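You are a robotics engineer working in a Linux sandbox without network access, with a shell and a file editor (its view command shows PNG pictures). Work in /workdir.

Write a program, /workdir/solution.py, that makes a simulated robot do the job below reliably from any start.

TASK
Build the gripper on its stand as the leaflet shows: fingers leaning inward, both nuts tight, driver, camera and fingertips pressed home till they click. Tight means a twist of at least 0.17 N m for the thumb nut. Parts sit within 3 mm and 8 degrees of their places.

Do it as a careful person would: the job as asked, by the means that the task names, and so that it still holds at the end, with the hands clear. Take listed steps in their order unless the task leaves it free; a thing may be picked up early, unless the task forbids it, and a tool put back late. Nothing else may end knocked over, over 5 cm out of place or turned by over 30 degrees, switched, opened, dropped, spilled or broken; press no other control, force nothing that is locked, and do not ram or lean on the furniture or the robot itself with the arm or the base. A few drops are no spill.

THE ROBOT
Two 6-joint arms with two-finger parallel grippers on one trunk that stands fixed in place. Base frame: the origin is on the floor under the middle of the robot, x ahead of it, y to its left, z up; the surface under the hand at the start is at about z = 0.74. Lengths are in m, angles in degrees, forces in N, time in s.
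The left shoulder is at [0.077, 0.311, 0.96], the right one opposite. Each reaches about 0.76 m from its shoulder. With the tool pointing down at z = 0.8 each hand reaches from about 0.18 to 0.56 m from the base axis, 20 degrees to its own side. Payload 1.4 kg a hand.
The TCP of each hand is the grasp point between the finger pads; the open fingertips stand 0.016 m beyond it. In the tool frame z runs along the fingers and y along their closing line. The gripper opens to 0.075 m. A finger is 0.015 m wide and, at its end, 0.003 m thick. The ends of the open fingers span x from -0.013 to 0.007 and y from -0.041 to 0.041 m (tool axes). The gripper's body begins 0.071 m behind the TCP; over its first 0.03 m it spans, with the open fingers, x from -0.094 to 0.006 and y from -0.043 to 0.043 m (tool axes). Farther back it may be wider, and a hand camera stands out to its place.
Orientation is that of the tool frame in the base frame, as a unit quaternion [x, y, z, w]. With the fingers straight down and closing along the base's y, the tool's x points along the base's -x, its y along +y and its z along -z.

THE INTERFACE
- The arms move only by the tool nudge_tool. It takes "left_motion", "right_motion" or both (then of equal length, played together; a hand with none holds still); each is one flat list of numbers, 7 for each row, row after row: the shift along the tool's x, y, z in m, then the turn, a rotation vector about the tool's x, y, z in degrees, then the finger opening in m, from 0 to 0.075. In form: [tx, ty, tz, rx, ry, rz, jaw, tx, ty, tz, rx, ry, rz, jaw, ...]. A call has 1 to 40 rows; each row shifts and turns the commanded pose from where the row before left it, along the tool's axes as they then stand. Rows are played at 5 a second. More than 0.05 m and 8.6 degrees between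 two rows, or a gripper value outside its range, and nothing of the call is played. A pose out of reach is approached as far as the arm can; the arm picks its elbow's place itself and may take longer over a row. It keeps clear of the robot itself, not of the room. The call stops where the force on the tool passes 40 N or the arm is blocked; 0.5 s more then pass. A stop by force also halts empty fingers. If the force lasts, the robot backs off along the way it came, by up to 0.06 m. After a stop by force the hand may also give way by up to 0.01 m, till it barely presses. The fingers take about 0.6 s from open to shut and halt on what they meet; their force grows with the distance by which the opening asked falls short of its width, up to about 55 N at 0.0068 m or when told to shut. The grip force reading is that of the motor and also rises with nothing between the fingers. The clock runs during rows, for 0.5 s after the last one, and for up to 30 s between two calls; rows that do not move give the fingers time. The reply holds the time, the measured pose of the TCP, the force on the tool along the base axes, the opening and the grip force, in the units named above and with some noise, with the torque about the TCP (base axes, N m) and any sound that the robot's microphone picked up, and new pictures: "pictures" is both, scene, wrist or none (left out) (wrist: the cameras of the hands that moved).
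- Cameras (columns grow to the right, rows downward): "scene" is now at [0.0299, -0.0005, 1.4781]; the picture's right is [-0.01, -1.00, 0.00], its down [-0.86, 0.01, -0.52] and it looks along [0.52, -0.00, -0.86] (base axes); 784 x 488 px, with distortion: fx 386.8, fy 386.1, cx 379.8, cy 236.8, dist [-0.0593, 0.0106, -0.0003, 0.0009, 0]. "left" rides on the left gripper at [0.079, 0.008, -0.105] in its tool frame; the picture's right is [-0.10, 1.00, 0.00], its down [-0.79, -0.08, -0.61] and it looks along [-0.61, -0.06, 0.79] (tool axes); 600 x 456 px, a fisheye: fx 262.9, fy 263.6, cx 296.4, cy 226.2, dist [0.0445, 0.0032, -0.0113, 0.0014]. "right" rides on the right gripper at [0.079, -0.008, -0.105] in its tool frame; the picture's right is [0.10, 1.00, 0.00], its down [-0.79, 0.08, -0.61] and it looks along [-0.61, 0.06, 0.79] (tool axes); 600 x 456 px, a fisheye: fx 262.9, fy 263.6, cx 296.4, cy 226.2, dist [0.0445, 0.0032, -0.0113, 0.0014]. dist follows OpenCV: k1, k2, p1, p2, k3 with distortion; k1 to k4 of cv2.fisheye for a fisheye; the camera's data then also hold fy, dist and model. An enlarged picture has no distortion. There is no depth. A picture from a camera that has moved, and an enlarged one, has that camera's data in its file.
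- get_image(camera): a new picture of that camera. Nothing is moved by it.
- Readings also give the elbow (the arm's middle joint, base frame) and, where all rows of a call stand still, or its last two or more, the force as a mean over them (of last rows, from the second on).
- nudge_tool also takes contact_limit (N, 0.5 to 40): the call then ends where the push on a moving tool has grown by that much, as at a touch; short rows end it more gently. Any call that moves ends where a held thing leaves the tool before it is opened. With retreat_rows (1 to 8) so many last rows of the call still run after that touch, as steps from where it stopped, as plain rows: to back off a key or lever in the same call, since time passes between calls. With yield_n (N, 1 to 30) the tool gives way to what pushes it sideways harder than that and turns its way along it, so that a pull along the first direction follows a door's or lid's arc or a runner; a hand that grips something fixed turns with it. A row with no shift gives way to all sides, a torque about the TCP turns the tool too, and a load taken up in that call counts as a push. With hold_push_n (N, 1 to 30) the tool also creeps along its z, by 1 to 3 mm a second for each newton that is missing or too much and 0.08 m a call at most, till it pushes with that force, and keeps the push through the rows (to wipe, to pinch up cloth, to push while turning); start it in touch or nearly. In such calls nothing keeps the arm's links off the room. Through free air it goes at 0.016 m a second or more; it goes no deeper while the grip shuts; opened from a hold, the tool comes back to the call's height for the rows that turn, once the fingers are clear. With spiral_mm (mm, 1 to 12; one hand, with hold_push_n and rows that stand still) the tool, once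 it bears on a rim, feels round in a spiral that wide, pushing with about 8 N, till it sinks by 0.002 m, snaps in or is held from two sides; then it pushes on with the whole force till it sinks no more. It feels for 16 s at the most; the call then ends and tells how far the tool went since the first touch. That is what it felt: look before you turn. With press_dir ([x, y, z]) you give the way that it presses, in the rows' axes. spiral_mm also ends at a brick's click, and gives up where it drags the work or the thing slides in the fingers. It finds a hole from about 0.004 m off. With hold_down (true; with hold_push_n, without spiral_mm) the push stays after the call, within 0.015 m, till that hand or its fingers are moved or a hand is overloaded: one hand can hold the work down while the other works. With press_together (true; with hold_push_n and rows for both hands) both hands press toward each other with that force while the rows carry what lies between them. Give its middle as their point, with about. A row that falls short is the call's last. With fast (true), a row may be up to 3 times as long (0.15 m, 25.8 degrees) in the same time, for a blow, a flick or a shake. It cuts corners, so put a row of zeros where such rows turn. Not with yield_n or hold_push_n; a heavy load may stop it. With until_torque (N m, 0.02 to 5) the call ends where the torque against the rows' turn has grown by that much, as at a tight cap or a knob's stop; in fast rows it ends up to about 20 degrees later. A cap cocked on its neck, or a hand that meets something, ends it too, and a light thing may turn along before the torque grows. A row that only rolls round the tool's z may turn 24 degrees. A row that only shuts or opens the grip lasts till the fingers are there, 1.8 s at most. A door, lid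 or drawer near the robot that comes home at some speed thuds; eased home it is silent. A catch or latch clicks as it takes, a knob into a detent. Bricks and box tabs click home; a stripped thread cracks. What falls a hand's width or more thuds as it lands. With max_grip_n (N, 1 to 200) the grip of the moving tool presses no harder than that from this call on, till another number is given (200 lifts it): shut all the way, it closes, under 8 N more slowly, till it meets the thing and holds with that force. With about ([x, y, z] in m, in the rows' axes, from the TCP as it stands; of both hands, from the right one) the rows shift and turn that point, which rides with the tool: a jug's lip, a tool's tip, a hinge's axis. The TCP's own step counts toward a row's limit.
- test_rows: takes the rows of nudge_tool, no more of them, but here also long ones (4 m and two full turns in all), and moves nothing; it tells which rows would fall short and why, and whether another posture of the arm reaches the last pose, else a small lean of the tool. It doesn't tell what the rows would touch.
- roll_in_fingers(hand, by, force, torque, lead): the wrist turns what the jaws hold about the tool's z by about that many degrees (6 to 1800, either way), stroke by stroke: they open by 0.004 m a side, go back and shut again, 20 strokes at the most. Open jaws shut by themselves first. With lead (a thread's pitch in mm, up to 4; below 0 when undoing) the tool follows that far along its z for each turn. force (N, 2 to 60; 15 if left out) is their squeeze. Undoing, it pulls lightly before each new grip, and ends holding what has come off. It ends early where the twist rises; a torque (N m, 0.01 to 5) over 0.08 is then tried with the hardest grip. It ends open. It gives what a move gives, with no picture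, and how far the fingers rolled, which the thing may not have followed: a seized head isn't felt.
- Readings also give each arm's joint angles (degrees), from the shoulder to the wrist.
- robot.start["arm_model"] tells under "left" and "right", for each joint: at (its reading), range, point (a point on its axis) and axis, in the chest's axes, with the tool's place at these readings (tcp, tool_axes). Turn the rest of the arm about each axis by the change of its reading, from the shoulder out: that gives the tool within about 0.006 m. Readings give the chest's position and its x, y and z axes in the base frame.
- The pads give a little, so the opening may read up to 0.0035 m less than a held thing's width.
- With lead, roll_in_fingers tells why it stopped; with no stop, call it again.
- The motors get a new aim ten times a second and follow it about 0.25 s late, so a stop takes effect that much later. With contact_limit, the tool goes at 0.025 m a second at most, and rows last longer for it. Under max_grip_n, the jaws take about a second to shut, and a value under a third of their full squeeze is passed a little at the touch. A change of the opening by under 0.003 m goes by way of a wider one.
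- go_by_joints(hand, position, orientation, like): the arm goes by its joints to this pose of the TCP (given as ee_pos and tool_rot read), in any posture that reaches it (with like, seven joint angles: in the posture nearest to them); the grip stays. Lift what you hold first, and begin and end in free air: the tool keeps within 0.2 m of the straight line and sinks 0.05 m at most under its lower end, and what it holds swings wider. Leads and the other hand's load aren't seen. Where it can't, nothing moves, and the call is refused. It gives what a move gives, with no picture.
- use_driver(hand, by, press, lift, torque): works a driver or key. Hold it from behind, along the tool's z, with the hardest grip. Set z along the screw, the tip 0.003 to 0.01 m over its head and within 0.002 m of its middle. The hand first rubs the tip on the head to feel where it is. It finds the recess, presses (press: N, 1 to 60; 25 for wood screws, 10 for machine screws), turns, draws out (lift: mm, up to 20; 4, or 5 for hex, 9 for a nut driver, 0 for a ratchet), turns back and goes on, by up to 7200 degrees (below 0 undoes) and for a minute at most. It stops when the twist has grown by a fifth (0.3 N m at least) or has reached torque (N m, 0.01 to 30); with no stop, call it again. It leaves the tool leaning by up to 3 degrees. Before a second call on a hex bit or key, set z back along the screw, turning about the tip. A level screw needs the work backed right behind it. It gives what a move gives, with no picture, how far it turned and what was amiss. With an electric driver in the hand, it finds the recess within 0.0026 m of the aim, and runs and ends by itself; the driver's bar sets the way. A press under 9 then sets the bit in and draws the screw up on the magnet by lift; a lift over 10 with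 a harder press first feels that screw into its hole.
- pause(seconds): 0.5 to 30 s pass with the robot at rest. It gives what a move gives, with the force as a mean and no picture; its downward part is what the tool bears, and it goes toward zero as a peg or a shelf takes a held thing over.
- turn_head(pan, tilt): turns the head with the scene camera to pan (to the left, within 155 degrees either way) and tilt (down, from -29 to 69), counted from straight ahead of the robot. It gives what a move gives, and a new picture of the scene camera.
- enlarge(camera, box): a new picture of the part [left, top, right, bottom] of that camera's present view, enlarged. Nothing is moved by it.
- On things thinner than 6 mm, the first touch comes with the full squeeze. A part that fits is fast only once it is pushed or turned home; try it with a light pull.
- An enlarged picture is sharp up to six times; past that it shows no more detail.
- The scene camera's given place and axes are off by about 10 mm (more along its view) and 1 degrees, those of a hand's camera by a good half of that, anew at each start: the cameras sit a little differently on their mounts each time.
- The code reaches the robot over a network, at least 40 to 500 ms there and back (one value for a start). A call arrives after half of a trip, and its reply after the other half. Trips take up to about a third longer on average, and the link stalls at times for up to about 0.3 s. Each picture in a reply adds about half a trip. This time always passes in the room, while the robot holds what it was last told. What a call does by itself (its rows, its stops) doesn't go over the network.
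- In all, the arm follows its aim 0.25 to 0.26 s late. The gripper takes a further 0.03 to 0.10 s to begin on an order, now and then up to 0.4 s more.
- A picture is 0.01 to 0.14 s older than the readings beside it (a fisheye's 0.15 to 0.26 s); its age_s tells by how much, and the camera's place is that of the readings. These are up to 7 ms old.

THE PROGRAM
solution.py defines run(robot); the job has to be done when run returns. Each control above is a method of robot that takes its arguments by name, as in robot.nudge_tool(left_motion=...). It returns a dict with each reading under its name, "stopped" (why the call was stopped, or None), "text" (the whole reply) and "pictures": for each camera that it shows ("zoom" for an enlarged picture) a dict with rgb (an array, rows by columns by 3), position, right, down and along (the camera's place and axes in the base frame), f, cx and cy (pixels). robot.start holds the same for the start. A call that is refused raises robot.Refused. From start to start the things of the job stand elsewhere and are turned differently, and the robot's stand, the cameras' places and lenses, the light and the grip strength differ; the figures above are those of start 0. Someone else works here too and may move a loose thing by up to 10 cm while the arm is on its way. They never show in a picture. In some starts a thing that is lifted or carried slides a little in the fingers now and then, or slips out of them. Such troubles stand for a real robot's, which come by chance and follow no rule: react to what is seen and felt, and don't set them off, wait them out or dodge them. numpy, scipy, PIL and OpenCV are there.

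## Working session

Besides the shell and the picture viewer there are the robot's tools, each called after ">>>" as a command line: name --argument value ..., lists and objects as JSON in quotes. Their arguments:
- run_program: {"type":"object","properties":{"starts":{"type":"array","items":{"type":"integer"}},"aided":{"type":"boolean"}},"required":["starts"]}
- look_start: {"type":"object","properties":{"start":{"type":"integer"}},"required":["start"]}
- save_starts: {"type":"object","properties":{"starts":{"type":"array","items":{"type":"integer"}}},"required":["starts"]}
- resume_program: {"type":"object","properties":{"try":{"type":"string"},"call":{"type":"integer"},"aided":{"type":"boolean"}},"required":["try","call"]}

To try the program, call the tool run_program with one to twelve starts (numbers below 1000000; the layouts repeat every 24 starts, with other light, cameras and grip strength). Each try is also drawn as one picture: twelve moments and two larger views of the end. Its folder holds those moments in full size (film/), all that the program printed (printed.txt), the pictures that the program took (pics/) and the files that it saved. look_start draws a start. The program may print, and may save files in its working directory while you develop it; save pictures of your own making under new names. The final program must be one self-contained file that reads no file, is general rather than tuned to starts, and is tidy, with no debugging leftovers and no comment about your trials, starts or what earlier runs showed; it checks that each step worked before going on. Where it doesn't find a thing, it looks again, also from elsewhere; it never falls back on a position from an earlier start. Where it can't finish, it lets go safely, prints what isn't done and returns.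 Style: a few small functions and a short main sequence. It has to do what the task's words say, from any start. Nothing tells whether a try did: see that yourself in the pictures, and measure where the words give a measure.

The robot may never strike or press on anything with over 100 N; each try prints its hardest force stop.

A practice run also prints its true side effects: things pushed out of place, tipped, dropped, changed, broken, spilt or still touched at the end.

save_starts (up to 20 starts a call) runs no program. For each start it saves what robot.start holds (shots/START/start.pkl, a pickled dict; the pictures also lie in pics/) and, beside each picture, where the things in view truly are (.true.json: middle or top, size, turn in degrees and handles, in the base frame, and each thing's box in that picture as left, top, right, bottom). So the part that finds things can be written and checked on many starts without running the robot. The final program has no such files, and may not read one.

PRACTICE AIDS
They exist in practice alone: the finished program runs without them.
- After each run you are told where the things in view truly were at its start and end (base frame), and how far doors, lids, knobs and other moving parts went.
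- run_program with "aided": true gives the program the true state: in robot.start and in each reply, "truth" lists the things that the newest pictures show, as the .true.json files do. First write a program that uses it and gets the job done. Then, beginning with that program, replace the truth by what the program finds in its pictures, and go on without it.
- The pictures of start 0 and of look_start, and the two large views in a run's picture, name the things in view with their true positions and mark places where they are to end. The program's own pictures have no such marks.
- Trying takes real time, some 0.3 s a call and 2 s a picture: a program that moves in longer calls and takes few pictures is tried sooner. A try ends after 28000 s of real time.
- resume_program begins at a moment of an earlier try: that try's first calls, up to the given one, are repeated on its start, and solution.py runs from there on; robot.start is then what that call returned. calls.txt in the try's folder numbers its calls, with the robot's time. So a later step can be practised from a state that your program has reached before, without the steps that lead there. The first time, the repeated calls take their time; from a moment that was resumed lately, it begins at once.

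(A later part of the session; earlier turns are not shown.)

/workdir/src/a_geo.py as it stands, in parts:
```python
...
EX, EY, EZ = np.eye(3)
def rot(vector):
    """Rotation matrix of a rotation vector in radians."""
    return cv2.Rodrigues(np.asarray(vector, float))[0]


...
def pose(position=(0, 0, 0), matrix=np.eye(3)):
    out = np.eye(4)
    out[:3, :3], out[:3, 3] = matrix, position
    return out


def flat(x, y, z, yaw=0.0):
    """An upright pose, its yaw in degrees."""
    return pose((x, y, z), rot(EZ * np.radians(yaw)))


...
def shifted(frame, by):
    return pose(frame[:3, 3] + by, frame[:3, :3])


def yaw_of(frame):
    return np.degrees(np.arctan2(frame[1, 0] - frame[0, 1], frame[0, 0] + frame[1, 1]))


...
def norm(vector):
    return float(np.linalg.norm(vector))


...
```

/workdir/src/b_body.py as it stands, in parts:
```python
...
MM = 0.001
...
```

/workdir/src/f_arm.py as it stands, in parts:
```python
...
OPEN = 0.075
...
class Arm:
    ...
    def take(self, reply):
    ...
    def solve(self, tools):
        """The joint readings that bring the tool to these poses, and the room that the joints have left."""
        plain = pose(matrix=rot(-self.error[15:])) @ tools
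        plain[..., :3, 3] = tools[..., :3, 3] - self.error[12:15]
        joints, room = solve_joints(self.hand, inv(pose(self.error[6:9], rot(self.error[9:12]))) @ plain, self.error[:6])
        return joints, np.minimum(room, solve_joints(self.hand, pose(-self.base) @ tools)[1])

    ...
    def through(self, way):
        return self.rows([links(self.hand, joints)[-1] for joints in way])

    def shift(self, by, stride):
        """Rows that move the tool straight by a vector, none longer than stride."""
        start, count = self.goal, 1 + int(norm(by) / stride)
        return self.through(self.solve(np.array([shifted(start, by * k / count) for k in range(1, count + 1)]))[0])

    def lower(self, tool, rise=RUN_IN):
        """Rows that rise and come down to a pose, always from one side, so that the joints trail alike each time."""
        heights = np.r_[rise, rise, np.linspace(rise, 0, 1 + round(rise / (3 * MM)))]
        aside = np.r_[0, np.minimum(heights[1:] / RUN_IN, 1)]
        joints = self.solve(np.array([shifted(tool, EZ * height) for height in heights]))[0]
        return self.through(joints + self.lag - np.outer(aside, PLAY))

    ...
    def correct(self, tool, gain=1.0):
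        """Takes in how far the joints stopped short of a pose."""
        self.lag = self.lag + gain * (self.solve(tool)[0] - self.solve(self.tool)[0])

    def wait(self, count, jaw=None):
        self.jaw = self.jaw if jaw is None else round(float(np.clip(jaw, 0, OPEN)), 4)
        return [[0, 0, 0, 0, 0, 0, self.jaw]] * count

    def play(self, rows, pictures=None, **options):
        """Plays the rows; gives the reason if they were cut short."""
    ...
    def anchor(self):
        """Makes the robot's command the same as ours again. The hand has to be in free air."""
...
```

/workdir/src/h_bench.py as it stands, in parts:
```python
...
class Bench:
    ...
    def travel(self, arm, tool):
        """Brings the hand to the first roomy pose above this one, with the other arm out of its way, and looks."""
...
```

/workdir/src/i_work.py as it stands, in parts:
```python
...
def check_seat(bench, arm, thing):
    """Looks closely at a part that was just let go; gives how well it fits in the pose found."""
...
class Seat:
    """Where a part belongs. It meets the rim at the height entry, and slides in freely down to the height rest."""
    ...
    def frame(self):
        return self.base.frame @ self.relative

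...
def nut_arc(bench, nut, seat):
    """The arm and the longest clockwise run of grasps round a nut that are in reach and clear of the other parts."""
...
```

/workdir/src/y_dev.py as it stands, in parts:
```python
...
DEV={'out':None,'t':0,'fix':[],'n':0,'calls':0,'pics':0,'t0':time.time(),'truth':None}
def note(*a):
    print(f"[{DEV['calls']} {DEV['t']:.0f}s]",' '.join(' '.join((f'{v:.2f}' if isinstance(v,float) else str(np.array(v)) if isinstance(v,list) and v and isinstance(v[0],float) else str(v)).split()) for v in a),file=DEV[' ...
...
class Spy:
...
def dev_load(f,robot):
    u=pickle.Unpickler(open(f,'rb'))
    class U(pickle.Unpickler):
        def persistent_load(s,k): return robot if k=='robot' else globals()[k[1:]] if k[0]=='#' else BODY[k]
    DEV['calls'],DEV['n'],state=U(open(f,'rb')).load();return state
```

```bash
cd /workdir && cat src/a_geo.py src/b_body.py src/c_models.py src/y_dev.py; cat exp/e10.py; cat mk.sh mkx.sh lg.sh ed.py
```

```text
"""Builds the rack-and-pinion gripper on its stand, in the order of the leaflet."""
import cv2
import numpy as np
from scipy.spatial import ConvexHull
from scipy.spatial.transform import Rotation

# ---------------------------------------------------------------- poses

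TABLE_Z = 0.74
HANDS = ("left", "right")
EX, EY, EZ = np.eye(3)


def rot(vector):
    """Rotation matrix of a rotation vector in radians."""
    return cv2.Rodrigues(np.asarray(vector, float))[0]


def rotvec(matrix):
    return Rotation.from_matrix(matrix[:3, :3]).as_rotvec()


def pose(position=(0, 0, 0), matrix=np.eye(3)):
    out = np.eye(4)
    out[:3, :3], out[:3, 3] = matrix, position
    return out


def flat(x, y, z, yaw=0.0):
    """An upright pose, its yaw in degrees."""
    return pose((x, y, z), rot(EZ * np.radians(yaw)))


def inv(frame):
    return pose(-frame[:3, :3].T @ frame[:3, 3], frame[:3, :3].T)


def apply(frame, points):
    return np.asarray(points, float) @ frame[:3, :3].T + frame[:3, 3]


def shifted(frame, by):
    return pose(frame[:3, 3] + by, frame[:3, :3])


def yaw_of(frame):
    return np.degrees(np.arctan2(frame[1, 0] - frame[0, 1], frame[0, 0] + frame[1, 1]))


def tilt_of(frame):
    return np.degrees(np.arccos(np.clip(frame[2, 2], -1, 1)))


def wrap(angle, period=360.0):
    return (angle + period / 2) % period - period / 2


def norm(vector):
    return float(np.linalg.norm(vector))


def unit(vector):
    return vector / np.maximum(np.linalg.norm(vector, axis=-1, keepdims=True), 1e-12)


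def apart(a, b):
    """Distance (m) and angle (degrees) between two poses."""
    return norm(a[:3, 3] - b[:3, 3]), np.degrees(norm(rotvec(inv(a) @ b)))


def between(a, b, share):
    return pose(a[:3, 3] + share * (b[:3, 3] - a[:3, 3]), a[:3, :3] @ rot(share * rotvec(inv(a) @ b)))


# ---------------------------------------------------------------- arm kinematics

ARM_BASE = {"left": np.array([0.06, 0.3, 0.96]), "right": np.array([0.06, -0.3, 0.96])}
SHOULDER, UPPER_ARM, FOREARM, WRIST = 0.02, 0.264, (0.245, 0.06), 0.074
TOOL_IN_WRIST = pose((0.1663, 0, -0.044), np.array([[0, 0, 1], [0, 1, 0], [-1, 0, 0.0]]))
JOINT_LOW = np.radians([-148, -88, -76, -88, -88, -118])
JOINT_HIGH = np.radians([148, 118, 85, 88, 88, 118])
ELBOW_WEIGHT = 0.21  # A nearly straight elbow is weak and unsteady, so its bend counts for little as room.


def joints_of(reply, hand):
    """The six joint angles in radians, signed alike for both arms."""
    a = np.radians(reply[hand + "_joint angles"])
    side = 1 if hand == "right" else -1
    return np.array([side * a[0], a[1], a[3] - np.pi / 2, a[4], side * (np.pi / 2 - a[5]), side * a[6]])


def links(hand, q):
    """The frames of the six links and of the tool."""
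    steps = (((0, 0, 0), EZ), ((SHOULDER, 0, 0), EY), ((0, 0, UPPER_ARM), EY),
             ((FOREARM[0], 0, FOREARM[1]), EY), ((WRIST, 0, 0), EZ), ((0, 0, 0), EX))
    frames = [pose(ARM_BASE[hand])]
    for (offset, axis), angle in zip(steps, q):
        frames.append(frames[-1] @ pose(offset, rot(axis * angle)))
    return frames[1:] + [frames[-1] @ TOOL_IN_WRIST]


def solve_joints(hand, tools, offsets=0.0):
    """Joint readings for tool poses (..., 4, 4), and the least room left to any limit in degrees."""
    wrist = np.asarray(tools) @ inv(TOOL_IN_WRIST)
    at = wrist[..., :3, 3] - ARM_BASE[hand]
    q1 = np.arctan2(at[..., 1], at[..., 0])
    c, s = np.cos(q1)[..., None], np.sin(q1)[..., None]
    out, side = c * wrist[..., 0, :3] + s * wrist[..., 1, :3], c * wrist[..., 1, :3] - s * wrist[..., 0, :3]
    pitch = np.arctan2(-wrist[..., 2, 0], out[..., 0])
    q5 = np.arcsin(np.clip(side[..., 0], -1, 1))
    q6 = np.arctan2(-side[..., 2], side[..., 1])
    r = np.hypot(at[..., 0], at[..., 1]) - SHOULDER - WRIST * np.cos(pitch)
    z = at[..., 2] + WRIST * np.sin(pitch)
    forearm = np.hypot(*FOREARM)
    cosine = (r * r + z * z - UPPER_ARM ** 2 - forearm ** 2) / (2 * UPPER_ARM * forearm)
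    bend = np.arccos(np.clip(cosine, -1, 1))
    q2 = np.arctan2(r, z) - np.arctan2(forearm * np.sin(bend), UPPER_ARM + forearm * np.cos(bend))
    q3 = bend - np.arctan2(*FOREARM)
    q = np.stack([q1, q2, q3, pitch - q2 - q3, q5, q6], -1) - offsets
    room = np.degrees(np.minimum((q - JOINT_LOW) * (1, 1, ELBOW_WEIGHT, 1, 1, 1), JOINT_HIGH - q).min(-1))
    return q, np.where(cosine > 1, np.minimum(room, 100 * (1 - cosine)), room)


# ---------------------------------------------------------------- solid shapes

MM = 0.001
SKIN = 0.15 * MM


class Solid:
    """A convex piece of a body, or with hole=True a piece cut out of it. Corners are in mm."""

    def __init__(self, corners, bevel=0.0, hole=False, drawn=True):
        self.corners = np.asarray(corners, float) * MM
        self.bevel, self.hole, self.drawn = bevel * MM, hole, drawn
        hull = ConvexHull(self.corners)
        self.planes = np.unique(hull.equations.round(7), axis=0)
        edges = {}
        for face, (triangle, neighbours) in enumerate(zip(hull.simplices, hull.neighbors)):
            for corner, other in zip(triangle, neighbours):
                normals = hull.equations[[face, other], :3]
                if normals[0] @ normals[1] < 0.9995:
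                    edges[tuple(sorted(set(triangle) - {corner}))] = normals
        self.edges = [(*self.corners[list(ends)], *edges[ends]) for ends in sorted(edges)]
        self.middle = (self.corners.min(0) + self.corners.max(0)) / 2
        self.radius = np.linalg.norm(self.corners - self.middle, axis=1).max() + SKIN

    def depth(self, points):
        """How far the points lie outside (positive) or inside (negative)."""
        return (points @ self.planes[:, :3].T + self.planes[:, 3]).max(-1)

    def crossing(self, points, rays):
        """The distances at which rays from the points enter and leave."""
        height = points @ self.planes[:, :3].T + self.planes[:, 3] + (-SKIN if self.hole else SKIN)
        slope = rays @ self.planes[:, :3].T + 1e-12
        at = -height / slope
        return np.where(slope < 0, at, -np.inf).max(1), np.where(slope > 0, at, np.inf).min(1)


def square(x0, x1, y0, y1, z):
    return [(x, y, z) for x in (x0, x1) for y in (y0, y1)]


def box(x, y, length, width, z0, z1, taper=0.0, **style):
    a, b = length / 2, width / 2
    return Solid(square(x - a, x + a, y - b, y + b, z0)
                 + square(x - a + taper, x + a - taper, y - b + taper, y + b - taper, z1), **style)


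def rod(x, y, radius, z0, z1, taper=0.0, **style):
    angles = np.linspace(0, 2 * np.pi, 32 if radius > 9.3 else 16, endpoint=False)
    return Solid([(x + r * np.cos(a), y + r * np.sin(a), z)
                  for r, z in ((radius, z0), (radius - taper, z1)) for a in angles], **style)


class Body:
    """A rigid thing made of solids, with points along the edges that a picture can show."""

    def __init__(self, solids, step=1.3):
        self.filled = [s for s in solids if not s.hole]
        self.holes = [s for s in solids if s.hole]
        self.corners = np.vstack([s.corners for s in self.filled])
        self.middle = (self.corners.min(0) + self.corners.max(0)) / 2
        self.radius = np.linalg.norm(self.corners - self.middle, axis=1).max()
        rows = []
        for solid in (s for s in solids if s.drawn):
            for a, b, first, second in solid.edges:
                count = max(1, int(norm(b - a) / (step * MM) + 0.437))
                for share in (np.arange(count) + 0.5) / count:
                    rows.append([*(a + share * (b - a)), *unit(b - a), *first, *second, solid.bevel, solid.hole])
        rows = np.array(rows).reshape(-1, 14)
        smooth = (rows[:, 6:9] * rows[:, 9:12]).sum(1) > 0.9
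        keep = self.true_edges(rows[:, :3], rows[:, 3:6], rows[:, 6:9], smooth) & ~(smooth & (rows[:, 13] > 0))
        self.points, self.along, self.first, self.second = np.split(rows[keep, :12], 4, axis=1)
        self.bevel, self.smooth = rows[keep, 12:13], smooth[keep]
        probes = np.vstack([np.linspace(a, b, 2 + int(norm(b - a) / (0.08 * self.radius)))
                            for solid in self.filled for a, b, _, _ in solid.edges])
        self.probes = probes[np.unique(probes // (2.5 * MM), axis=0, return_index=True)[1]]

    def depth(self, points):
        depth = np.min([s.depth(points) for s in self.filled], axis=0)
        for hole in self.holes:
            depth = np.maximum(depth, -hole.depth(points))
        return depth

    def gap(self, points, enough):
        """The least distance of the points from this body, or enough if it is more."""
        for solid in self.filled:
            near = points[((points - solid.middle) ** 2).sum(1) < (solid.radius + max(enough, 0)) ** 2]
            if len(near):
                enough = min(enough, solid.depth(near).min())
        return enough

    def true_edges(self, points, along, normal, smooth):
        """Leaves out the seams between solids, where the surface runs on flat."""
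        angles = (np.arange(24)[:, None, None] + 0.5) * np.pi / 12
        ring = points + 0.05 * MM * (np.cos(angles) * normal + np.sin(angles) * np.cross(along, normal))
        inside = (self.depth(ring) < 0).sum(0)
        return (inside > 0) & (inside < 23) & (smooth | (inside != 12))

    def hides(self, points, eye):
        """Which of the points this body hides from the eye, all in its own frame."""
        rays = unit(eye - points)
        length = np.linalg.norm(eye - points, axis=1)
        hidden = np.zeros(len(points), bool)
        near = np.flatnonzero(np.linalg.norm(np.cross(self.middle - points, rays), axis=1) < self.radius)
        for solid in self.filled if len(near) else ():
            to_middle = solid.middle - points[near]
            miss = (to_middle ** 2).sum(1) - (to_middle * rays[near]).sum(1) ** 2
            some = near[(miss < solid.radius ** 2) & ~hidden[near]]
            enter, leave = solid.crossing(points[some], rays[some])
            enter, leave = np.maximum(enter, 0), np.minimum(leave, length[some])
            some, enter, leave = some[enter < leave], enter[enter < leave], leave[enter < leave]
            for opens, shuts in 2 * [hole.crossing(points[some], rays[some]) for hole in self.holes]:
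                enter = np.where((opens <= enter) & (enter < shuts), shuts, enter)
            hidden[some[enter < leave]] = True
        return hidden

    def edges_from(self, eye):
        """The edge points that face the eye: their numbers, and their places on the rounded edges."""
        sight = unit(eye - self.points)
        a, b = (self.first * sight).sum(1, keepdims=True), (self.second * sight).sum(1, keepdims=True)
        outline = a * b < 0
        numbers = np.flatnonzero(outline[:, 0] | ~self.smooth)
        both = self.first + self.second
        outward = unit(np.where(outline, abs(b) * self.first + abs(a) * self.second, both))
        inward = both / np.maximum(1 + (self.first * self.second).sum(1, keepdims=True), 0.3)
        return numbers, (self.points + self.bevel * (outward - inward))[numbers]
# ---------------------------------------------------------------- the kit (mm, from the middle of each underside)

SIDES = (1, -1)


def socket(x, y, length, width, z0, z1):
    return [box(x, y, length + 5.9, width + 5.9, z0, z1), box(x, y, length, width, z0, z1 - 1, hole=True),
            box(x, y, length, width, z1 - 1, z1, -0.95, hole=True)]


def pin(x, radius, z0, z1):
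    return [rod(x, 0, radius, z0, z1 - 1), rod(x, 0, radius, z1 - 1, z1, 0.9)]


def stand_solids():
    solids = [box(0, -10, 190, 120, 0, 9.7, bevel=1.7), rod(0, 0, 40, 9.7, 18),
              box(0, 0, 150.3, 56.4, 18, 25.6, bevel=1.4), rod(0, 0, 20, 25.6, 38),
              rod(0, 0, 16.5, 25.6, 36.4, hole=True), rod(0, 0, 16.5, 36.4, 38, -1.45, hole=True),
              box(0, -46, 52, 29.6, 9.7, 44, bevel=1.4),
              *socket(-37, 0, 16.85, 40.7, 25.6, 34.9), *socket(0, -46, 44.8, 22.8, 44, 52.9)]
    for s in SIDES:
        solids += [box(s * 66.5, 0, 17.1, 30.2, 25.6, 70.1, bevel=1.4), *pin(s * 66, 2.9, 70.1, 105.9)]
        solids += [rod(s * 84, y, 3.9, 9.7, 11.1) for y in (-59, 39)]
    return solids


def pinion_solids():
    tooth = [(r, s * w, z) for r, w in ((7, 1.34), (9.92, 1.34), (11.8, 0.52)) for s in SIDES for z in (0, 7.4)]
    tooth += [(7, 0, 9.65), (10.6, 0, 9.65)]
    return [rod(0, 0, 7.7, 0, 9.6), *pin(0, 6.55, 9.6, 22), rod(0, 0, 3.24, 0, 22, hole=True),
            *(Solid(apply(flat(0, 0, 0, 18 + 36 * k), tooth)) for k in range(10))]


def slider_solids():
    tooth = np.array([(s * w, y, z) for y, w in ((12.42, 2.22), (8.15, 0.68)) for s in SIDES for z in (2, 9.87)])
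    return [box(0, 0, 18, 40.7, 0, 9.87, bevel=0.7), box(0, 0, 12, 16, 9.87, 33.5), box(0, 0, 12, 16, 33.5, 35, 1.5),
            box(-28, 16.385, 38, 7.93, 0, 9.87, bevel=0.7),
            *(Solid(tooth - EX * (13.06 + 2 * np.pi * k)) for k in range(6))]


def finger_solids():
    return [box(0, 0, 22, 26, 0, 19.6), Solid(square(-8.9, 10.95, -10.9, 10.9, 19.6) + square(-19, -5, -10, 10, 54)),
            box(-12, 0, 8, 14, 54, 66), box(-12, 0, 8, 14, 66, 67.5, 1)]


BODY = {kind: Body(solids) for kind, solids in {
    "stand": stand_solids(),
    "leaflet": [Solid(square(-212.5, 212.5, 0, 1, 1) + square(-212.5, 212.5, 147, 148, 266)),
                Solid(square(-205, 205, 3, 187, 0) + square(-205, 205, 146, 147, 260), drawn=False)],
    "driver": [box(0, 0, 16.1, 40, 0, 28, bevel=1.3), *(box(0, y, 13.8, 1.9, 28, 32.8) for y in range(-15, 16, 6))],
    "motor": [rod(0, 0, 16, 0, 25.9), rod(0, 0, 15.93, 25.9, 43.7), *pin(0, 5.95, 43.7, 48), *pin(0, 3, 48, 64)],
    "channel": [box(0, 0, 150, 55.7, 0, 15.6, bevel=0.66), box(0, 0, 112.3, 42.2, 5.1, 15.6, hole=True),
                *(rod(x, 0, r, 0, 15.6, hole=True) for x, r in ((-66, 3.55), (0, 6.6), (66, 3.55)))],
    "pinion": pinion_solids(),
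    "slider": slider_solids(),
    "cover": [box(0, 0, 150, 56, 0, 7.9), *(box(s * 36.5, 0, 30.9, 17.4, 0, 7.9, hole=True) for s in SIDES),
              *(rod(x, 0, r, 0, 7.9, hole=True) for x, r in ((-66, 3.4), (0, 7.2), (66, 3.4)))],
    "nut": [rod(0, 0, 7.1, 0, 4.3), rod(0, 0, 11.85, 4.3, 14, bevel=0.6), rod(0, 0, 3.2, 0, 14, hole=True)],
    "finger": finger_solids(),
    "fingertip": [box(0, 0, 15, 21, 0, 21.9), box(0, 0, 15, 21, 21.9, 25.9, 2.5)],
    "camera": [box(0, 0, 44, 22, 0, 25.9, bevel=1.65), *(rod(s * 12, 0, 6.5, 25.9, 28.7) for s in SIDES)],
}.items()}

# The turn in degrees after which a part looks the same; 0 for a round part.
PERIOD = {"stand": 360, "leaflet": 360, "driver": 180, "motor": 0, "channel": 180, "pinion": 36, "slider": 360,
          "cover": 180, "nut": 0, "finger": 360, "fingertip": 180, "camera": 180}


def jaw_body(side):
    """One finger of the robot, in the tool frame with the grip shut."""
    cuts = [[(front, side * inner, z), (front, side * thick, z), (back, side * inner, z), (back, side * thin, z)]
            for z, front, back, inner, thick, thin in
            ((12.7, 5.5, -4.9, -0.1, 2.8, 2.8), (-14.3, 6.5, -27.6, 0.4, 7.0, 4.0),
             (-54.7, 8.5, -58.5, 1.8, 21.3, 14.8), (-67.8, 9.2, -75.0, 2.4, 21.0, 14.8))]
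    return Body([Solid(cuts[k] + cuts[k + 1], drawn=k < 2) for k in range(3)], step=1.0)


JAWS = [jaw_body(side) for side in SIDES]
PALM = Body([box(-44, 0, 100, 96, -102, -70), rod(-44, 0, 34, -200, -102)], step=50)
LENS = Body([box(82, 0, 28, 42, -124, -94), box(40, 0, 90, 30, -128, -108)], step=50)
PLATFORM = Body([box(41, 0, 234, 820, 700, 895), rod(-40, 0, 30, 895, 1450)], step=500)


def hand_scene(tool, opening, traced=False):
    jaws = [(jaw, tool @ pose(EY * side * opening / 2), traced) for jaw, side in zip(JAWS, SIDES)]
    return jaws + [(PALM, tool, False)]


import pickle, time, sys, traceback
np.set_printoptions(precision=2,suppress=True,linewidth=250)
DEV={'out':None,'t':0,'fix':[],'n':0,'calls':0,'pics':0,'t0':time.time(),'truth':None}
def note(*a):
    print(f"[{DEV['calls']} {DEV['t']:.0f}s]",' '.join(' '.join((f'{v:.2f}' if isinstance(v,float) else str(np.array(v)) if isinstance(v,list) and v and isinstance(v[0],float) else str(v)).split()) for v in a),file=DEV['out'] or sys.stdout,flush=True)
def note_fix(arm,view,layout,fit,root,camera):
    x=root@fit.x[:6];DEV['n']+=1
    note('fix',DEV['n'],arm.hand,view.model or 'zoom',fit.quality,x[:3]*1000,x[3:]/DEG)
    DEV['fix'].append(dict(hand=arm.hand,q=arm.joints,reading=arm.reading,cmd=arm.command,mount=arm.mount,cam=nudged(camera,x),quality=fit.quality,zoom=view.model!='fisheye',held=arm.held and arm.held.kind,F=arm.reply[arm.hand+'_ft_force'],spread=root@fit.spread[:6,:6]@root.T))
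    note_fit(view,layout(fit.x)[0],DEV['n'])
def note_fit(view,scene,name):
    if DEV['out'] is None: return
    tr=Trace(view,scene);im=(255*(view.rgb/255.)**.75).astype(np.uint8)
    if len(tr.owner):
        tr.search(scene,2.5);off,_=tr.match(scene,.8)
        for p,e in zip(tr.origin,off): cv2.circle(im,(int(round(p[0])),int(round(p[1]))),0 if view.model else 1,(0,255,0) if abs(e)<.8 else (255,0,0),-1)
    cv2.imwrite(f'f{name}.jpg',im[::-1,::-1,::-1],[1,92])
class Spy:
    def __init__(s,robot):
        s.robot,s.start,s.Refused=robot,robot.start,robot.Refused;DEV['out']=open('out.txt','w');DEV['raw']=open('raw.txt','w')
    def __getattr__(s,name):
        def call(**kw):
            r=getattr(s.robot,name)(**kw);DEV['calls']+=1;DEV['t']=r.get('time',DEV['t']);DEV['pics']+=len(r.get('pictures') or ());DEV['truth']=r.get('truth') or DEV['truth']
            extra=[l for l in r['text'].split('\n') if l and not l.startswith(('left_','right_','chest','head','time','right joints','left joints','stops so far'))] if name not in('enlarge','get_image') else []
            extra=[l for l in extra if 'picture' not in l and 'camera' not in l]
            if extra: note('   >>',name,[l[:150] for l in extra])
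            print(DEV['calls'],name,{k:(v if 'motion' not in k else len(v)//7) for k,v in kw.items()},r['text'].replace('\n',' | '),file=DEV['raw'],flush=True)
            return r
        return call
def dev_end():
    pickle.dump(DEV['fix'],open('fix.pkl','wb'));note('END pics',DEV['pics'],'real',time.time()-DEV['t0'],'cpu',time.process_time())
def note_off(name,frame,goal,arm):
    a=arm.joints[0];R=rot(EZ*-a)
    note(name,R@(frame-goal)[:3,3]*1000,R@rotvec(frame@inv(goal))/DEG,'lag',((solve_joints(arm.hand,arm.command)[0]-solve_joints(arm.hand,arm.reading)[0])/DEG).round(1),'b',int(arm.bend(arm.joints)/DEG),'F',np.array(arm.reply[arm.hand+'_ft_force']),'q',DEV['fix'][-1]['quality'])
def note_all(bench,arm,view):
    own=arm.own_scene()
    if arm.held: own[-1]=own[-1][:2]+(True,)
    note_fit(view,scene_of(bench.landmarks(arm),arm.camera)+own,DEV['n'])
class _P(pickle.Pickler):
    def persistent_id(s,o):
        if isinstance(o,Spy): return 'robot'
        if isinstance(o,Body): return next(k for k in BODY if BODY[k] is o)
        if isinstance(o,type) and o.__name__ in globals() and globals()[o.__name__] is o and o.__module__==Spy.__module__: return '#'+o.__name__
def dev_save(name,*state):
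    _P(open(f'ck_{name}_{DEV["calls"]}.pkl','wb')).dump((DEV['calls'],DEV['n'],state))
def dev_load(f,robot):
    u=pickle.Unpickler(open(f,'rb'))
    class U(pickle.Unpickler):
        def persistent_load(s,k): return robot if k=='robot' else globals()[k[1:]] if k[0]=='#' else BODY[k]
    DEV['calls'],DEV['n'],state=U(open(f,'rb')).load();return state

def run(robot):
    robot=Spy(robot);bench,built=dev_load('/workdir/runs/019_start7/ck_8_178.pkl',robot)
    for a in bench.arms: a.clicked=False
    nut=built[7];seat=Seat(bench.stand,flat(.066,0,.0936,0));h=6.4*MM;nut.frame=shifted(seat.frame,EZ*h)
    arm,G=nut_arc(bench,nut,seat);note('arc',arm.hand,G[0].pitch,len(G)*8-8,yaw_of(seat.frame@G[0].tool@pose(matrix=rot(EY*np.pi))))
    T=lambda g:shifted(seat.frame,EZ*h)@g.tool
    arm.wait(0,.036)
    aim,_=bench.travel(arm,shifted(T(G[0]),EZ*.015));arm.correct(aim);arm.play(arm.lower(T(G[0])));check_seat(bench,arm,nut)
    arm.lag=np.zeros(6)
    def tr():
        t=min((t for t in DEV['truth'] if 'nut' in t['name']),key=lambda t:norm(t['centre']-seat.frame[:3,3]));return t['yaw'],t['foot_top_z'][0],t['tilt']
    for k in range(24):
        arm.play(arm.wait(1,0.0),max_grip_n=10);t0=arm.reply[arm.hand+'_wrist_torque'][2];w=arm.width
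        st=arm.play(arm.through([arm.solve(T(g))[0] for g in G[1:]]));r=arm.reply
        arm.play(arm.wait(1,.036)+arm.through([arm.solve(T(g))[0] for g in G[-2::-1]])+arm.wait(1))
        nut.frame=shifted(seat.frame,EZ*h);check_seat(bench,arm,nut);h=max((nut.frame-seat.frame)[2,3],0)
        note('RES',k,w*1000,r[arm.hand+'_gripper_force'],t0,np.array(r[arm.hand+'_wrist_torque']),np.array(r[arm.hand+'_ft_force']),'h',(nut.frame-seat.frame)[:3,3]*1000,tr(),'off',off_grasp(arm,nut,G[0])[:3]*1000)
#!/bin/bash
cd /workdir
if [ "$1" = final ]; then cat $(ls src/[a-z]_*.py | grep -v y_dev) | grep -v '#DEV$' > solution.py; else cat src/[a-z]_*.py > solution.py; fi
python -c "import ast;ast.parse(open('solution.py').read())"; wc -l solution.py
#!/bin/bash
cd /workdir; cat $(ls src/[a-y]_*.py) exp/$1.py > solution.py
#!/bin/bash
# lg.sh run [pattern]
grep -E "====|SEAT|>>|TROU|tight|Trace|END${2:+|$2}" runs/$1/out.txt | sed -E 's/ lag \[[^]]*\]//; s/([0-9]\.[0-9])[0-9]/\1/g; s/\[ /[/g; s/ \]/]/g' | cut -c1-${W:-170}
def sub(f,a,b):
    f='/workdir/src/'+f;s=open(f).read();assert a in s,(f,a);open(f,'w').write(s.replace(a,b))
def cut(f,a,b,new):
    f='/workdir/src/'+f;s=open(f).read();i=s.index(a);j=s.index(b,i) if b else len(s);open(f,'w').write(s[:i]+new+s[j:])
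```

```bash
cd /workdir && cat src/d_view.py src/e_find.py
```

```text
# ---------------------------------------------------------------- pictures and fitting shapes to them

class View:
    """One picture with its lens."""

    def __init__(self, picture):
        self.rgb = np.asarray(picture["rgb"])
        self.height, self.width = self.rgb.shape[:2]
        self.model, self.dist = picture.get("model"), picture.get("dist")
        self.focal = np.array([picture["f"], picture.get("fy", picture["f"])])
        self.centre = np.array([picture["cx"], picture["cy"]]) - 0.5
        axes = np.array([picture["right"], picture["down"], picture["along"]]).T
        self.told = pose(picture["position"], Rotation.from_matrix(axes).as_matrix())
        self.tone = cv2.GaussianBlur(100 * np.log(self.rgb.astype(np.float32) + 40), (0, 0), 0.7)
        self.grains = {}

    def project(self, points):
        """Pixels of points given in the camera's frame."""
        points = np.asarray(points, float)
        if self.model == "fisheye":
            off = np.maximum(np.hypot(points[..., :1], points[..., 1:2]), 1e-9)
            angle = np.arctan2(off, points[..., 2:])
            bent = 1 + sum(k * np.minimum(angle, 1.4) ** (2 * i + 2) for i, k in enumerate(self.dist))
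            return points[..., :2] / off * angle * bent * self.focal + self.centre
        at = points[..., :2] / np.maximum(points[..., 2:], 1e-3)
        if self.model == "radial":
            k1, k2, p1, p2, k3 = self.dist
            x, y = at[..., :1], at[..., 1:]
            r2 = np.minimum(x * x + y * y, 2.5)
            at = at * (1 + k1 * r2 + k2 * r2 ** 2 + k3 * r2 ** 3) + np.concatenate(
                [2 * p1 * x * y + p2 * (r2 + 2 * x * x), p1 * (r2 + 2 * y * y) + 2 * p2 * x * y], -1)
        return at * self.focal + self.centre

    def shows(self, pixels, border=4):
        inside = (pixels > border).all(-1) & (pixels < np.array([self.width, self.height]) - 1 - border).all(-1)
        if self.model == "fisheye":
            inside &= np.linalg.norm(pixels - self.centre, axis=-1) < 1.13 * self.focal[0] - border
        return inside

    def cover(self, scene):
        """A mask of the pixels that the bodies of a scene cover."""
        mask = np.zeros((self.height, self.width), np.uint8)
        for body, frame, _ in scene:
            for solid in body.filled:
                corners = apply(frame, solid.corners)
                if corners[:, 2].min() > 0.005:
                    cv2.fillConvexPoly(mask, cv2.convexHull((8 * self.project(corners)).astype(np.int32)), 1, shift=3)
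        return mask

    def grain(self, shrink):
        """The direction and sureness of the edge at each pixel of the shrunk picture."""
        if shrink not in self.grains:
            small = cv2.resize(self.tone, None, fx=1 / shrink, fy=1 / shrink, interpolation=cv2.INTER_AREA)
            dx, dy = (cv2.Sobel(small, cv2.CV_32F, *order) / 8 for order in ((1, 0), (0, 1)))
            xx, yy, xy = (dx * dx).sum(2), (dy * dy).sum(2), (dx * dy).sum(2)
            size = np.sqrt(xx + yy) + 1e-6
            self.grains[shrink] = np.dstack([xx - yy, 2 * xy]) / (size * (size + 6))[..., None]
        return self.grains[shrink]


def sample(image, pixels):
    at = np.ascontiguousarray(pixels, np.float32).reshape(len(pixels), -1, 2)
    out = cv2.remap(image, at, None, cv2.INTER_LINEAR, borderMode=cv2.BORDER_REPLICATE)
    return out.reshape(pixels.shape[:-1] + image.shape[2:])


class Trace:
    """The edges that one view should show. A scene is a list of (body, pose in the camera, traced)."""

    def __init__(self, view, scene):
        self.view, self.pieces = view, []
        for index, (body, frame, traced) in enumerate(scene):
            if not traced:
                continue
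            numbers, points = body.edges_from(inv(frame)[:3, 3])
            sharp = apply(frame, body.points[numbers])
            pixels = view.project(sharp)
            stride = view.project(sharp + body.along[numbers] @ frame[:3, :3].T * MM) - pixels
            cell = np.column_stack([pixels // 2.5, np.arctan2(*stride.T) % np.pi // 0.8])
            scale = view.focal[0] * MM / np.linalg.norm(sharp, axis=1)
            seen = np.flatnonzero(view.shows(pixels) & (sharp[:, 2] > 0.01)
                                  & (np.linalg.norm(stride, axis=1) > 0.2 * scale))
            for other, there, _ in scene:
                seen = seen[~other.hides(apply(inv(there), sharp[seen]), inv(there)[:3, 3])]
            seen = seen[np.unique(cell[seen], axis=0, return_index=True)[1]]
            self.pieces.append((index, numbers[seen], points[seen], body.along[numbers[seen]]))
        self.owner = np.concatenate([np.full(len(p[1]), p[0]) for p in self.pieces])

    def points(self, scene, slide=0.0):
        return np.vstack([apply(scene[index][1], points + slide * along) for index, _, points, along in self.pieces])

    def pixels(self, scene, slide=0.0):
        return self.view.project(self.points(scene, slide))

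    def aim(self, scene):
        self.origin = self.pixels(scene)
        self.tangent = unit(self.pixels(scene, 0.1 * MM) - self.origin)
        self.normal = self.tangent[:, ::-1] * (1, -1)

    def search(self, scene, reach):
        """Lists the strongest steps in tone across each edge, within reach (pixels)."""
        self.aim(scene)
        stride = max(0.5, reach / 14)
        across = np.arange(-reach - 1.5, reach + 1.6, stride)
        spots = (self.origin[:, None, None] + across[:, None, None] * self.normal[:, None, None]
                 + np.array([-1.5, 0, 1.5])[:, None] * self.tangent[:, None, None])
        profile = sample(self.view.tone, spots).mean(2)
        step = np.linalg.norm(profile[:, 2:] - profile[:, :-2], axis=2) / (2 * stride)
        before, here, after = step[:, :-2], step[:, 1:-1], step[:, 2:]
        strength = np.where((here > before) & (here >= after) & (here > 1.6), here, 0)
        place = across[2:-2] + stride * (after - before) / np.maximum(2 * (2 * here - before - after), 1e-6)
        best = np.argsort(-strength, axis=1)[:, :4]
        self.strength = np.take_along_axis(strength, best, 1)
        self.place = np.where(self.strength > 0, np.take_along_axis(place, best, 1), 1e3)

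    def moved(self, scene):
        return ((self.pixels(scene) - self.origin) * self.normal).sum(1)

    def match(self, scene, spread):
        """For each edge point: how far off its likeliest step lies, and the trust in that step."""
        off = self.place - self.moved(scene)[:, None]
        trust = self.strength / (self.strength + 4) * np.exp(-0.5 * np.minimum(off / spread, 30) ** 2)
        best = trust.argmax(1)[:, None]
        return np.take_along_axis(off, best, 1)[:, 0], np.take_along_axis(trust, best, 1)[:, 0]

    def agreement(self, pixels, some, shrink):
        """How well the picture's edges run like some of ours, for each of many sets of their pixels."""
        nx, ny = self.normal[some].T
        found = sample(self.view.grain(shrink), (pixels + 0.5) / shrink - 0.5)
        return np.einsum("nsk,nk->s", found, np.column_stack([nx * nx - ny * ny, 2 * nx * ny])) / len(nx)

    def scores(self, scene, shifts):
        """The agreement for each of these shifts of the camera."""
        self.aim(scene)
        some = slice(None, None, max(1, len(self.origin) // 100))
        return self.agreement(self.view.project(self.points(scene)[some, None] - shifts), some, 2)

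    def best_shift(self, scene, reach):
        """The shift in the picture, within reach (pixels), at which the edges fit best, and how well."""
        self.aim(scene)
        shrink = max(1, round(reach / 13))
        some = slice(None, None, max(1, len(self.origin) // 250))
        span = shrink * np.arange(-int(reach / shrink), int(reach / shrink) + 1)
        shifts = np.stack(np.meshgrid(span, span), -1).reshape(-1, 2)
        score = self.agreement(self.origin[some, None] + shifts, some, shrink)
        return shifts[score.argmax()], float(score.max())


class Fit:
    """Finds the numbers x for which the scenes of layout(x), one for each view, fit the pictures.

    doubt is how far each number may be from zero; reach is how far off (pixels) the edges may lie at first,
    after a search by plain shifts of up to sweep pixels."""

    def __init__(self, views, layout, doubt, reach=6.0, sweep=0.0, start=None):
        self.views, self.layout, self.doubt = views, layout, np.asarray(doubt, float)
        self.x = np.zeros(len(doubt)) if start is None else np.array(start, float)
        self.quality, self.spread = 0.0, np.diag(self.doubt ** 2)
        if not self.retrace():
            return
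        if sweep:
            shifts = [t.best_shift(s, sweep)[0] for t, s in zip(self.traces, layout(self.x))]
            for _ in range(2):
                self.improve([(t.normal @ by - t.moved(s), np.full(len(t.normal), 2 / len(t.normal)))
                              for t, s, by in zip(self.traces, layout(self.x), shifts)], max(1.0, sweep / 16))
            if not self.retrace():
                return
        while reach > 2.5:
            self.settle(reach, 2)
            reach *= 0.6
        if self.retrace():
            self.settle(2.5, 3)
            self.settle(1.8, 4)
            self.agree = [abs(t.match(s, 0.8)[0]) < 0.8 for t, s in zip(self.traces, layout(self.x))]
            self.quality = float(np.concatenate(self.agree).mean())

    def retrace(self):
        self.traces = [Trace(view, scene) for view, scene in zip(self.views, self.layout(self.x))]
        return all(len(trace.owner) >= 8 for trace in self.traces)

    def settle(self, reach, rounds):
        for trace, scene in zip(self.traces, self.layout(self.x)):
            trace.search(scene, reach)
        for _ in range(rounds):
            self.improve([t.match(s, reach / 2.5) for t, s in zip(self.traces, self.layout(self.x))], reach / 1.5)

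    def improve(self, matches, noise):
        def moved(x):
            return np.concatenate([t.moved(s) for t, s in zip(self.traces, self.layout(x))])

        here = moved(self.x)
        slopes = np.column_stack([(moved(self.x + 1e-3 * step) - here) * 1e3 for step in np.diag(self.doubt)])
        off, trust = (np.concatenate(column) for column in zip(*matches))
        weighted = slopes.T * trust / noise ** 2
        spread = np.linalg.inv(weighted @ slopes + np.eye(len(self.x)))
        self.x = self.x + self.doubt * (spread @ (weighted @ off - self.x / self.doubt))
        self.spread = spread * np.outer(self.doubt, self.doubt)


def nudged(frame, x, about=(0, 0, 0)):
    """The frame shifted by x[:3] and turned by x[3:6] about a point, all in its own axes."""
    return frame @ pose(np.add(about, x[:3]), rot(x[3:6])) @ pose(np.negative(about))


def fit_part(view, body, place, hiding, doubt, sweep=0.0, start=None):
    """Fits one body, whose pose in the camera is place(x), looking up to sweep (mm) aside.

    One more number takes up errors in the body's size, which would else be taken for distance."""
    middle = apply(place(np.zeros(len(doubt))), body.middle)
    scale = view.focal[0] * MM / norm(middle)
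    return Fit([view], lambda x: [[(body, shifted(place(x), middle * x[-1]), True)] + hiding],
               [*doubt, 0.15 * MM / body.radius], max(4, (0.8 + sweep / 12) * scale), sweep * scale, start and (*start, 0))


def best_of(fits):
    return max(fits, key=lambda fit: fit.quality)


# ---------------------------------------------------------------- finding things on the mat

DEG = np.radians(1)
CELL = 2.5 * MM
GROUND = np.dstack(np.broadcast_arrays(np.arange(-0.1, 1, CELL)[:, None], np.arange(-1, 1, CELL), TABLE_Z))

# Against the mat: lightness, red less green and blue less green (logarithms), and the patch's area in mm2.
LOOKS = {"stand": (-0.2, 0.23, 0.1, 23000), "channel": (0.16, 0.24, 0.11, 8400), "cover": (-0.6, 0.2, 0.1, 8000),
         "slider": (-0.38, -0.16, 0.43, 2000), "camera": (-0.44, 0.65, 0.04, 2000),
         "fingertip": (-0.22, 0.5, -0.31, 1000), "nut": (-0.3, 0.3, -0.37, 770), "pinion": (-0.55, 0.24, -0.36, 670),
         "finger": (0.17, 0.21, 0.07, 1460), "motor": (-0.2, 0.21, 0.03, 1050), "driver": (-0.65, -0.27, -0.16, 650)}


class Thing:
    def __init__(self, kind, frame):
        self.kind, self.body, self.frame = kind, BODY[kind], frame
        self.loose = kind not in ("stand", "leaflet")

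    @property
    def middle(self):
        return apply(self.frame, self.body.middle)


def scene_of(things, camera, traced=True):
    back = inv(camera)
    return [(thing.body, back @ thing.frame, traced) for thing in things]


class TopView:
    """A picture laid flat on the table, as colours relative to the mat."""

    def __init__(self, view, camera):
        self.view, self.camera = view, camera
        points = apply(inv(camera), GROUND)
        self.pixels = view.project(points)
        seen = view.shows(self.pixels) & (points[..., 2] > 0)
        tone = cv2.GaussianBlur(np.log(sample(view.rgb, self.pixels).astype(np.float32) + 12), (0, 0), 0.6)
        hue = tone[..., ::2] - tone[..., 1:2]
        green = seen & (hue[..., 0] < -0.15) & (hue[..., 1] < 0.12) & (np.hypot(*GROUND.T[:2]).T < 0.7)
        self.mat = seen & (np.linalg.norm(hue - (np.median(hue[green], 0) if green.any() else 9), axis=2) < 0.1)
        weight = cv2.erode(self.mat.astype(np.uint8), np.ones((5, 5)))
        tone -= cv2.blur(tone * weight[..., None], (51, 51)) / (cv2.blur(1.0 * weight, (51, 51))[..., None] + 1e-6)
        self.colour = np.dstack([tone.mean(2), tone[..., ::2] - tone[..., 1:2]])
        self.inside = np.zeros_like(weight)
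        wide = cv2.findNonZero(cv2.morphologyEx(weight, cv2.MORPH_OPEN, np.ones((9, 9))))
        if wide is not None:
            cv2.fillConvexPoly(self.inside, cv2.convexHull(wide), 1)
        self.inside = seen & (self.inside > 0)

    def spots(self, kind, known):
        """Where the middle of such a part may be, the likeliest first, leaving out the known scene."""
        *colour, area = LOOKS[kind]
        way = unit(np.array(colour[1:]))
        along, across = self.colour[..., 1:] @ way, self.colour[..., 1:] @ (way[1], -way[0])
        taken = sample(cv2.dilate(self.view.cover(known), np.ones((3, 3))), self.pixels) > 0
        mask = (self.inside & ~taken & (along > 0.13) & (abs(across) < 0.05 + 0.35 * along)).astype(np.float32)
        size = 0.45 * np.sqrt(area) * MM / CELL
        near = cv2.GaussianBlur(mask, (0, 0), size)
        peak = near - cv2.GaussianBlur(near, (0, 0), 1.7 * size)
        tops = np.argwhere((peak > 0.1) & (peak == cv2.dilate(peak, np.ones((int(2 * size) * 2 + 1,) * 2))))
        mean = cv2.GaussianBlur(self.colour * mask[..., None], (0, 0), size)
        found, eye = [], self.camera[:3, 3]
        height = BODY[kind].middle[2] * (1.25 if kind == "motor" else 0.7)  # The motor's sides mirror the mat.
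        for at in map(tuple, tops):
            odd = norm([*((mean[at] / near[at] - colour) / (0.2, 0.1, 0.08)), np.log(peak[at] / 0.35) / 0.25])
            found.append((odd, GROUND[at] + (eye - GROUND[at]) * height / (eye[2] - TABLE_Z)))
        return [spot for odd, spot in sorted(found, key=lambda item: item[0]) if odd < 5.5]


def slid(frame, x):
    """The frame shifted by x[:3] and turned by x[3] about the vertical."""
    return pose(frame[:3, 3] + x[:3], rot(EZ * x[3]) @ frame[:3, :3])


def recognise(view, camera, kind, spot, known, rest=np.eye(4), yaws=None):
    """The pose in which such a part, lying near the spot, fits the picture best, and how well it fits."""
    body, back = BODY[kind], inv(camera)
    scale = view.focal[0] / norm(spot - camera[:3, 3])
    sweep = scale * (0.006 + 0.3 * body.radius)
    period = 360 if tilt_of(rest) > 1 else PERIOD[kind] or 1
    hiding = [(other, frame, False) for other, frame, _ in known]
    tried = []
    for yaw in yaws or range(0, period, 4 if kind in ("channel", "cover") else 10):
        frame = flat(*spot[:2], TABLE_Z, yaw) @ pose(-apply(rest, body.middle) * (1, 1, 0)) @ rest
        trace = Trace(view, [(body, back @ frame, True)])
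        if len(trace.owner) > 20:
            tried.append((trace.best_shift([(body, back @ frame, True)], sweep)[1], frame))
    best = (0.0, None)
    for _, frame in sorted(tried, key=lambda item: -item[0])[:4]:
        fit = Fit([view], lambda x: [[(body, back @ slid(frame, x), True)] + hiding],
                  [0.02, 0.02, 0.001, 0.2], max(5, sweep / 4), sweep)
        sight = frame[:3, 3] - camera[:3, 3]
        best = max(best, (fit.quality, shifted(slid(frame, fit.x), -sight * fit.x[2] / sight[2])), key=lambda item: item[0])
    return best


def level(camera, frame):
    """The camera's pose, changed as little as it takes to make a thing that it saw stand flat on the table."""
    axis = np.cross(frame[:3, 2], EZ)
    turned = pose(camera[:3, 3], rot(axis) @ camera[:3, :3])
    return shifted(turned, EZ * (TABLE_Z - (turned @ inv(camera) @ frame)[2, 3]))
```

```bash
cd /workdir && ls runs | tail -8; ls runs/021_start7 | head -30; tail -5 runs/021_start7/calls.txt | cut -c1-200; grep RES runs/021_start7/out.txt | tail -4; tail -2 runs/021_start7/raw.txt | cut -c1-1500; cat exp/pre.py
```

```text
018_start9
019_start2
019_start3
019_start7
019_start9
020_start3
020_start9
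021_start7
calls.txt
f100.jpg
f101.jpg
f102.jpg
f103.jpg
f104.jpg
f105.jpg
f106.jpg
f107.jpg
f108.jpg
f109.jpg
f110.jpg
f111.jpg
f86.jpg
f87.jpg
f88.jpg
f89.jpg
f90.jpg
f91.jpg
f92.jpg
f93.jpg
f94.jpg
f95.jpg
f96.jpg
f97.jpg
f98.jpg
f99.jpg
film
film.png
out.txt
274 640.3 s enlarge
275 643.5 s nudge_tool
276 645.9 s nudge_tool
277 649.0 s nudge_tool
278 649.2 s enlarge
[266 622s] RES 20 22.80 9.80 -0.03 [ 0. -0.02 0.1 ] [3.9 1.8 2.3] h [0.19 0.33 2.01] (159.0, 0.836, 0) off [-1.05 0.14 1.76]
[270 631s] RES 21 23.20 12.40 -0.05 [0.06 0.05 0.09] [5.5 1.5 3.3] h [0.2 0.36 1.81] (90.0, 0.836, 0) off [-0.78 0.66 1.68]
[274 640s] RES 22 23.20 12.20 -0.06 [-0.03 0.02 0.09] [6.1 2.2 1. ] h [0.21 0.31 1.63] (19.0, 0.836, 0) off [-0.64 0.85 1.31]
[278 649s] RES 23 22.80 10.30 -0.06 [-0.04 0.05 0.11] [5.3 3.2 2.5] h [0.17 0.3 1.46] (-51.0, 0.835, 0) off [-0.82 0.43 0.85]
277 nudge_tool {'right_motion': 11} time: 649.0 | left_ee_pos: [0.1132, 0.55, 1.0053] | left_tool_rot: [-0.628, 0.776, 0.039, 0.047] | left_ft_force: [0.1, 0.5, -0.1] | left_wrist_torque: [0.02, 0.01, 0.02] | left_width: 0.0251 | left_gripper_force: 0.0 | left_joint angles: [-77.9, -0.2, 0.0, 98.3, 74.9, 90.2, 0.2] | left_elbow: [0.064, 0.318, 1.224] | right_ee_pos: [0.4366, -0.1181, 0.8595] | right_tool_rot: [0.872, -0.467, -0.124, -0.079] | right_ft_force: [-4.8, -1.1, -0.4] | right_wrist_torque: [-0.02, -0.03, -0.05] | right_width: 0.0359 | right_gripper_force: 0.1 | right_joint angles: [24.9, 35.9, 0.0, 83.7, 61.9, 73.2, -99.1] | right_elbow: [0.2179, -0.226, 1.174] | right joints allow a turn about the tool's z of: [220.0, -10.0] | chest position: [0.0, -0.0001, 0.9601] | chest axes: [[1.0, 0.0, 0.0], [0.0, 1.0, 0.0], [0.0, 0.0, 1.0]] | head pan, tilt: [0.1, 60.1]
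278 enlarge {'camera': 'right', 'box': [196, 106, 405, 314]} 2.56 times; it has an f, cx and cy of its own

def setup(robot):
    robot = Spy(robot)
    bench = Bench(robot)
    for arm in bench.arms: bench.find_mount(arm, bench.lenses[arm.hand])
    bench.survey()
    for arm in bench.arms: bench.locate(arm, bench.lenses[arm.hand])
    base = np.mean([(arm.tool - arm.reading)[:3, 3] for arm in bench.arms], 0) * (1, 1, 0)
    for arm in bench.arms: arm.base = base
    return bench
```

```bash
cd /workdir && cat > exp/e11.py <<'EOF'

def run(robot):
    robot=Spy(robot);bench,built=dev_load('/workdir/runs/019_start7/ck_8_178.pkl',robot)
    for a in bench.arms:
        a.clicked=False;a.take(robot.start);a.command=a.reading;a.anchored=False;a.jaw=min(a.width,OPEN)
    nut=built[7];seat=Seat(bench.stand,flat(.066,0,.0936,0));h=1.46*MM;nut.frame=shifted(seat.frame,EZ*h)
    arm,G=nut_arc(bench,nut,seat);note('arc',arm.hand,G[0].pitch,len(G)*8-8)
    arm.play(arm.shift(EZ*.03,.01))
    T=lambda g:shifted(seat.frame,EZ*h)@g.tool
    arm.wait(0,.036)
    aim,_=bench.travel(arm,shifted(T(G[0]),EZ*.015));arm.correct(aim);arm.play(arm.lower(T(G[0])));check_seat(bench,arm,nut)
    arm.lag=np.zeros(6)
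    def tr():
        t=min((t for t in DEV['truth'] if 'nut' in t['name']),key=lambda t:norm(t['centre']-seat.frame[:3,3]));return t['yaw'],t['foot_top_z'][0],t['tilt']
    for k,(grip,ut) in enumerate([(10,None)]*9+[(10,None),(15,None),(20,.1),(20,.2),(30,.2),(30,.3),(200,.3),(200,.4),(200,.6)]):
        arm.play(arm.wait(1,0.0)+arm.wait(2),max_grip_n=grip);t0=arm.reply[arm.hand+'_wrist_torque'][2];w=arm.width;y0=yaw_of(arm.reading@pose(matrix=rot(EY*np.pi)))
        st=arm.play(arm.through([arm.solve(T(g))[0] for g in G[1:]]),**({'until_torque':ut} if ut else {}));r=arm.reply;y1=yaw_of(arm.reading@pose(matrix=rot(EY*np.pi)))
        arm.play(arm.wait(1,.036));t1=arm.reply[arm.hand+'_wrist_torque'][2]
        if st: arm.anchor()
        arm.play(arm.through([arm.solve(T(g))[0] for g in G[max(0,int((y0-y1)%360/8)-1)::-1]])+arm.wait(1))
        nut.frame=shifted(seat.frame,EZ*h);check_seat(bench,arm,nut);h=max((nut.frame-seat.frame)[2,3],0)
        note('RES',k,grip,ut,st,'turn',y0-y1,'w',w*1000,r[arm.hand+'_gripper_force'],t0,np.array(r[arm.hand+'_wrist_torque']),t1,np.array(r[arm.hand+'_ft_force']),'h',(nut.frame-seat.frame)[2,3]*1000,tr())
    note([t for t in DEV['truth'] if 'nut' in t['name']])
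EOF
./mkx.sh e11
```

```text
(no output)
```

>>> resume_program --try "021_start7" --call 278 --aided true

```text
start 7: the program ran to its end; ended at 832 s after 101 calls; force stops 0; side effects: none; picture: runs/022_start7/film.png
truly, at the start (base frame, m): gear motor middle [0.553, -0.027, 0.772], turned -155.0 degrees; guide channel middle [0.283, 0.405, 0.748], turned -65.0 degrees; pinion middle [0.584, 0.165, 0.751], turned 81.0 degrees; slotted cover middle [0.378, -0.437, 0.744], turned -50.0 degrees; toothed slider middle [0.253, 0.031, 0.757], turned 73.0 degrees; gripper finger middle [0.282, -0.217, 0.774], turned 76.0 degrees; toothed slider middle [0.417, 0.349, 0.757], turned -159.0 degrees; gripper finger middle [0.334, -0.256, 0.774], turned 144.0 degrees; motor driver middle [0.321, 0.155, 0.756], turned -131.0 degrees; thumb nut middle [0.322, 0.023, 0.747], turned -102.0 degrees; rubber fingertip middle [0.236, -0.097, 0.753], turned 76.0 degrees; thumb nut middle [0.415, 0.09, 0.747], turned -67.0 degrees; rubber fingertip middle [0.298, -0.076, 0.753], turned 180.0 degrees; palm camera middle [0.39, 0.142, 0.754], turned -144.0 degrees
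truly, at the end (base frame, m): gear motor middle [0.435, -0.05, 0.798], turned 128.0 degrees; guide channel middle [0.435, -0.05, 0.818], turned 90.0 degrees; pinion middle [0.435, -0.05, 0.826], turned 53.0 degrees; slotted cover middle [0.435, -0.05, 0.83], turned 90.0 degrees; toothed slider middle [0.435, -0.066, 0.833], turned -91.0 degrees; gripper finger middle [0.282, -0.217, 0.774], turned 76.0 degrees; toothed slider middle [0.435, -0.034, 0.833], turned 90.0 degrees; gripper finger middle [0.334, -0.256, 0.774], turned 144.0 degrees; motor driver middle [0.435, -0.013, 0.783], turned 90.0 degrees; thumb nut middle [0.435, -0.116, 0.841], turned 128.0 degrees; rubber fingertip middle [0.236, -0.097, 0.753], turned 76.0 degrees; thumb nut middle [0.415, 0.09, 0.747], turned -67.0 degrees; rubber fingertip middle [0.298, -0.076, 0.753], turned 180.0 degrees; palm camera middle [0.39, 0.142, 0.754], turned -144.0 degrees; leaflet middle [0.715, -0.179, 0.873], turned -85.0 degrees
```

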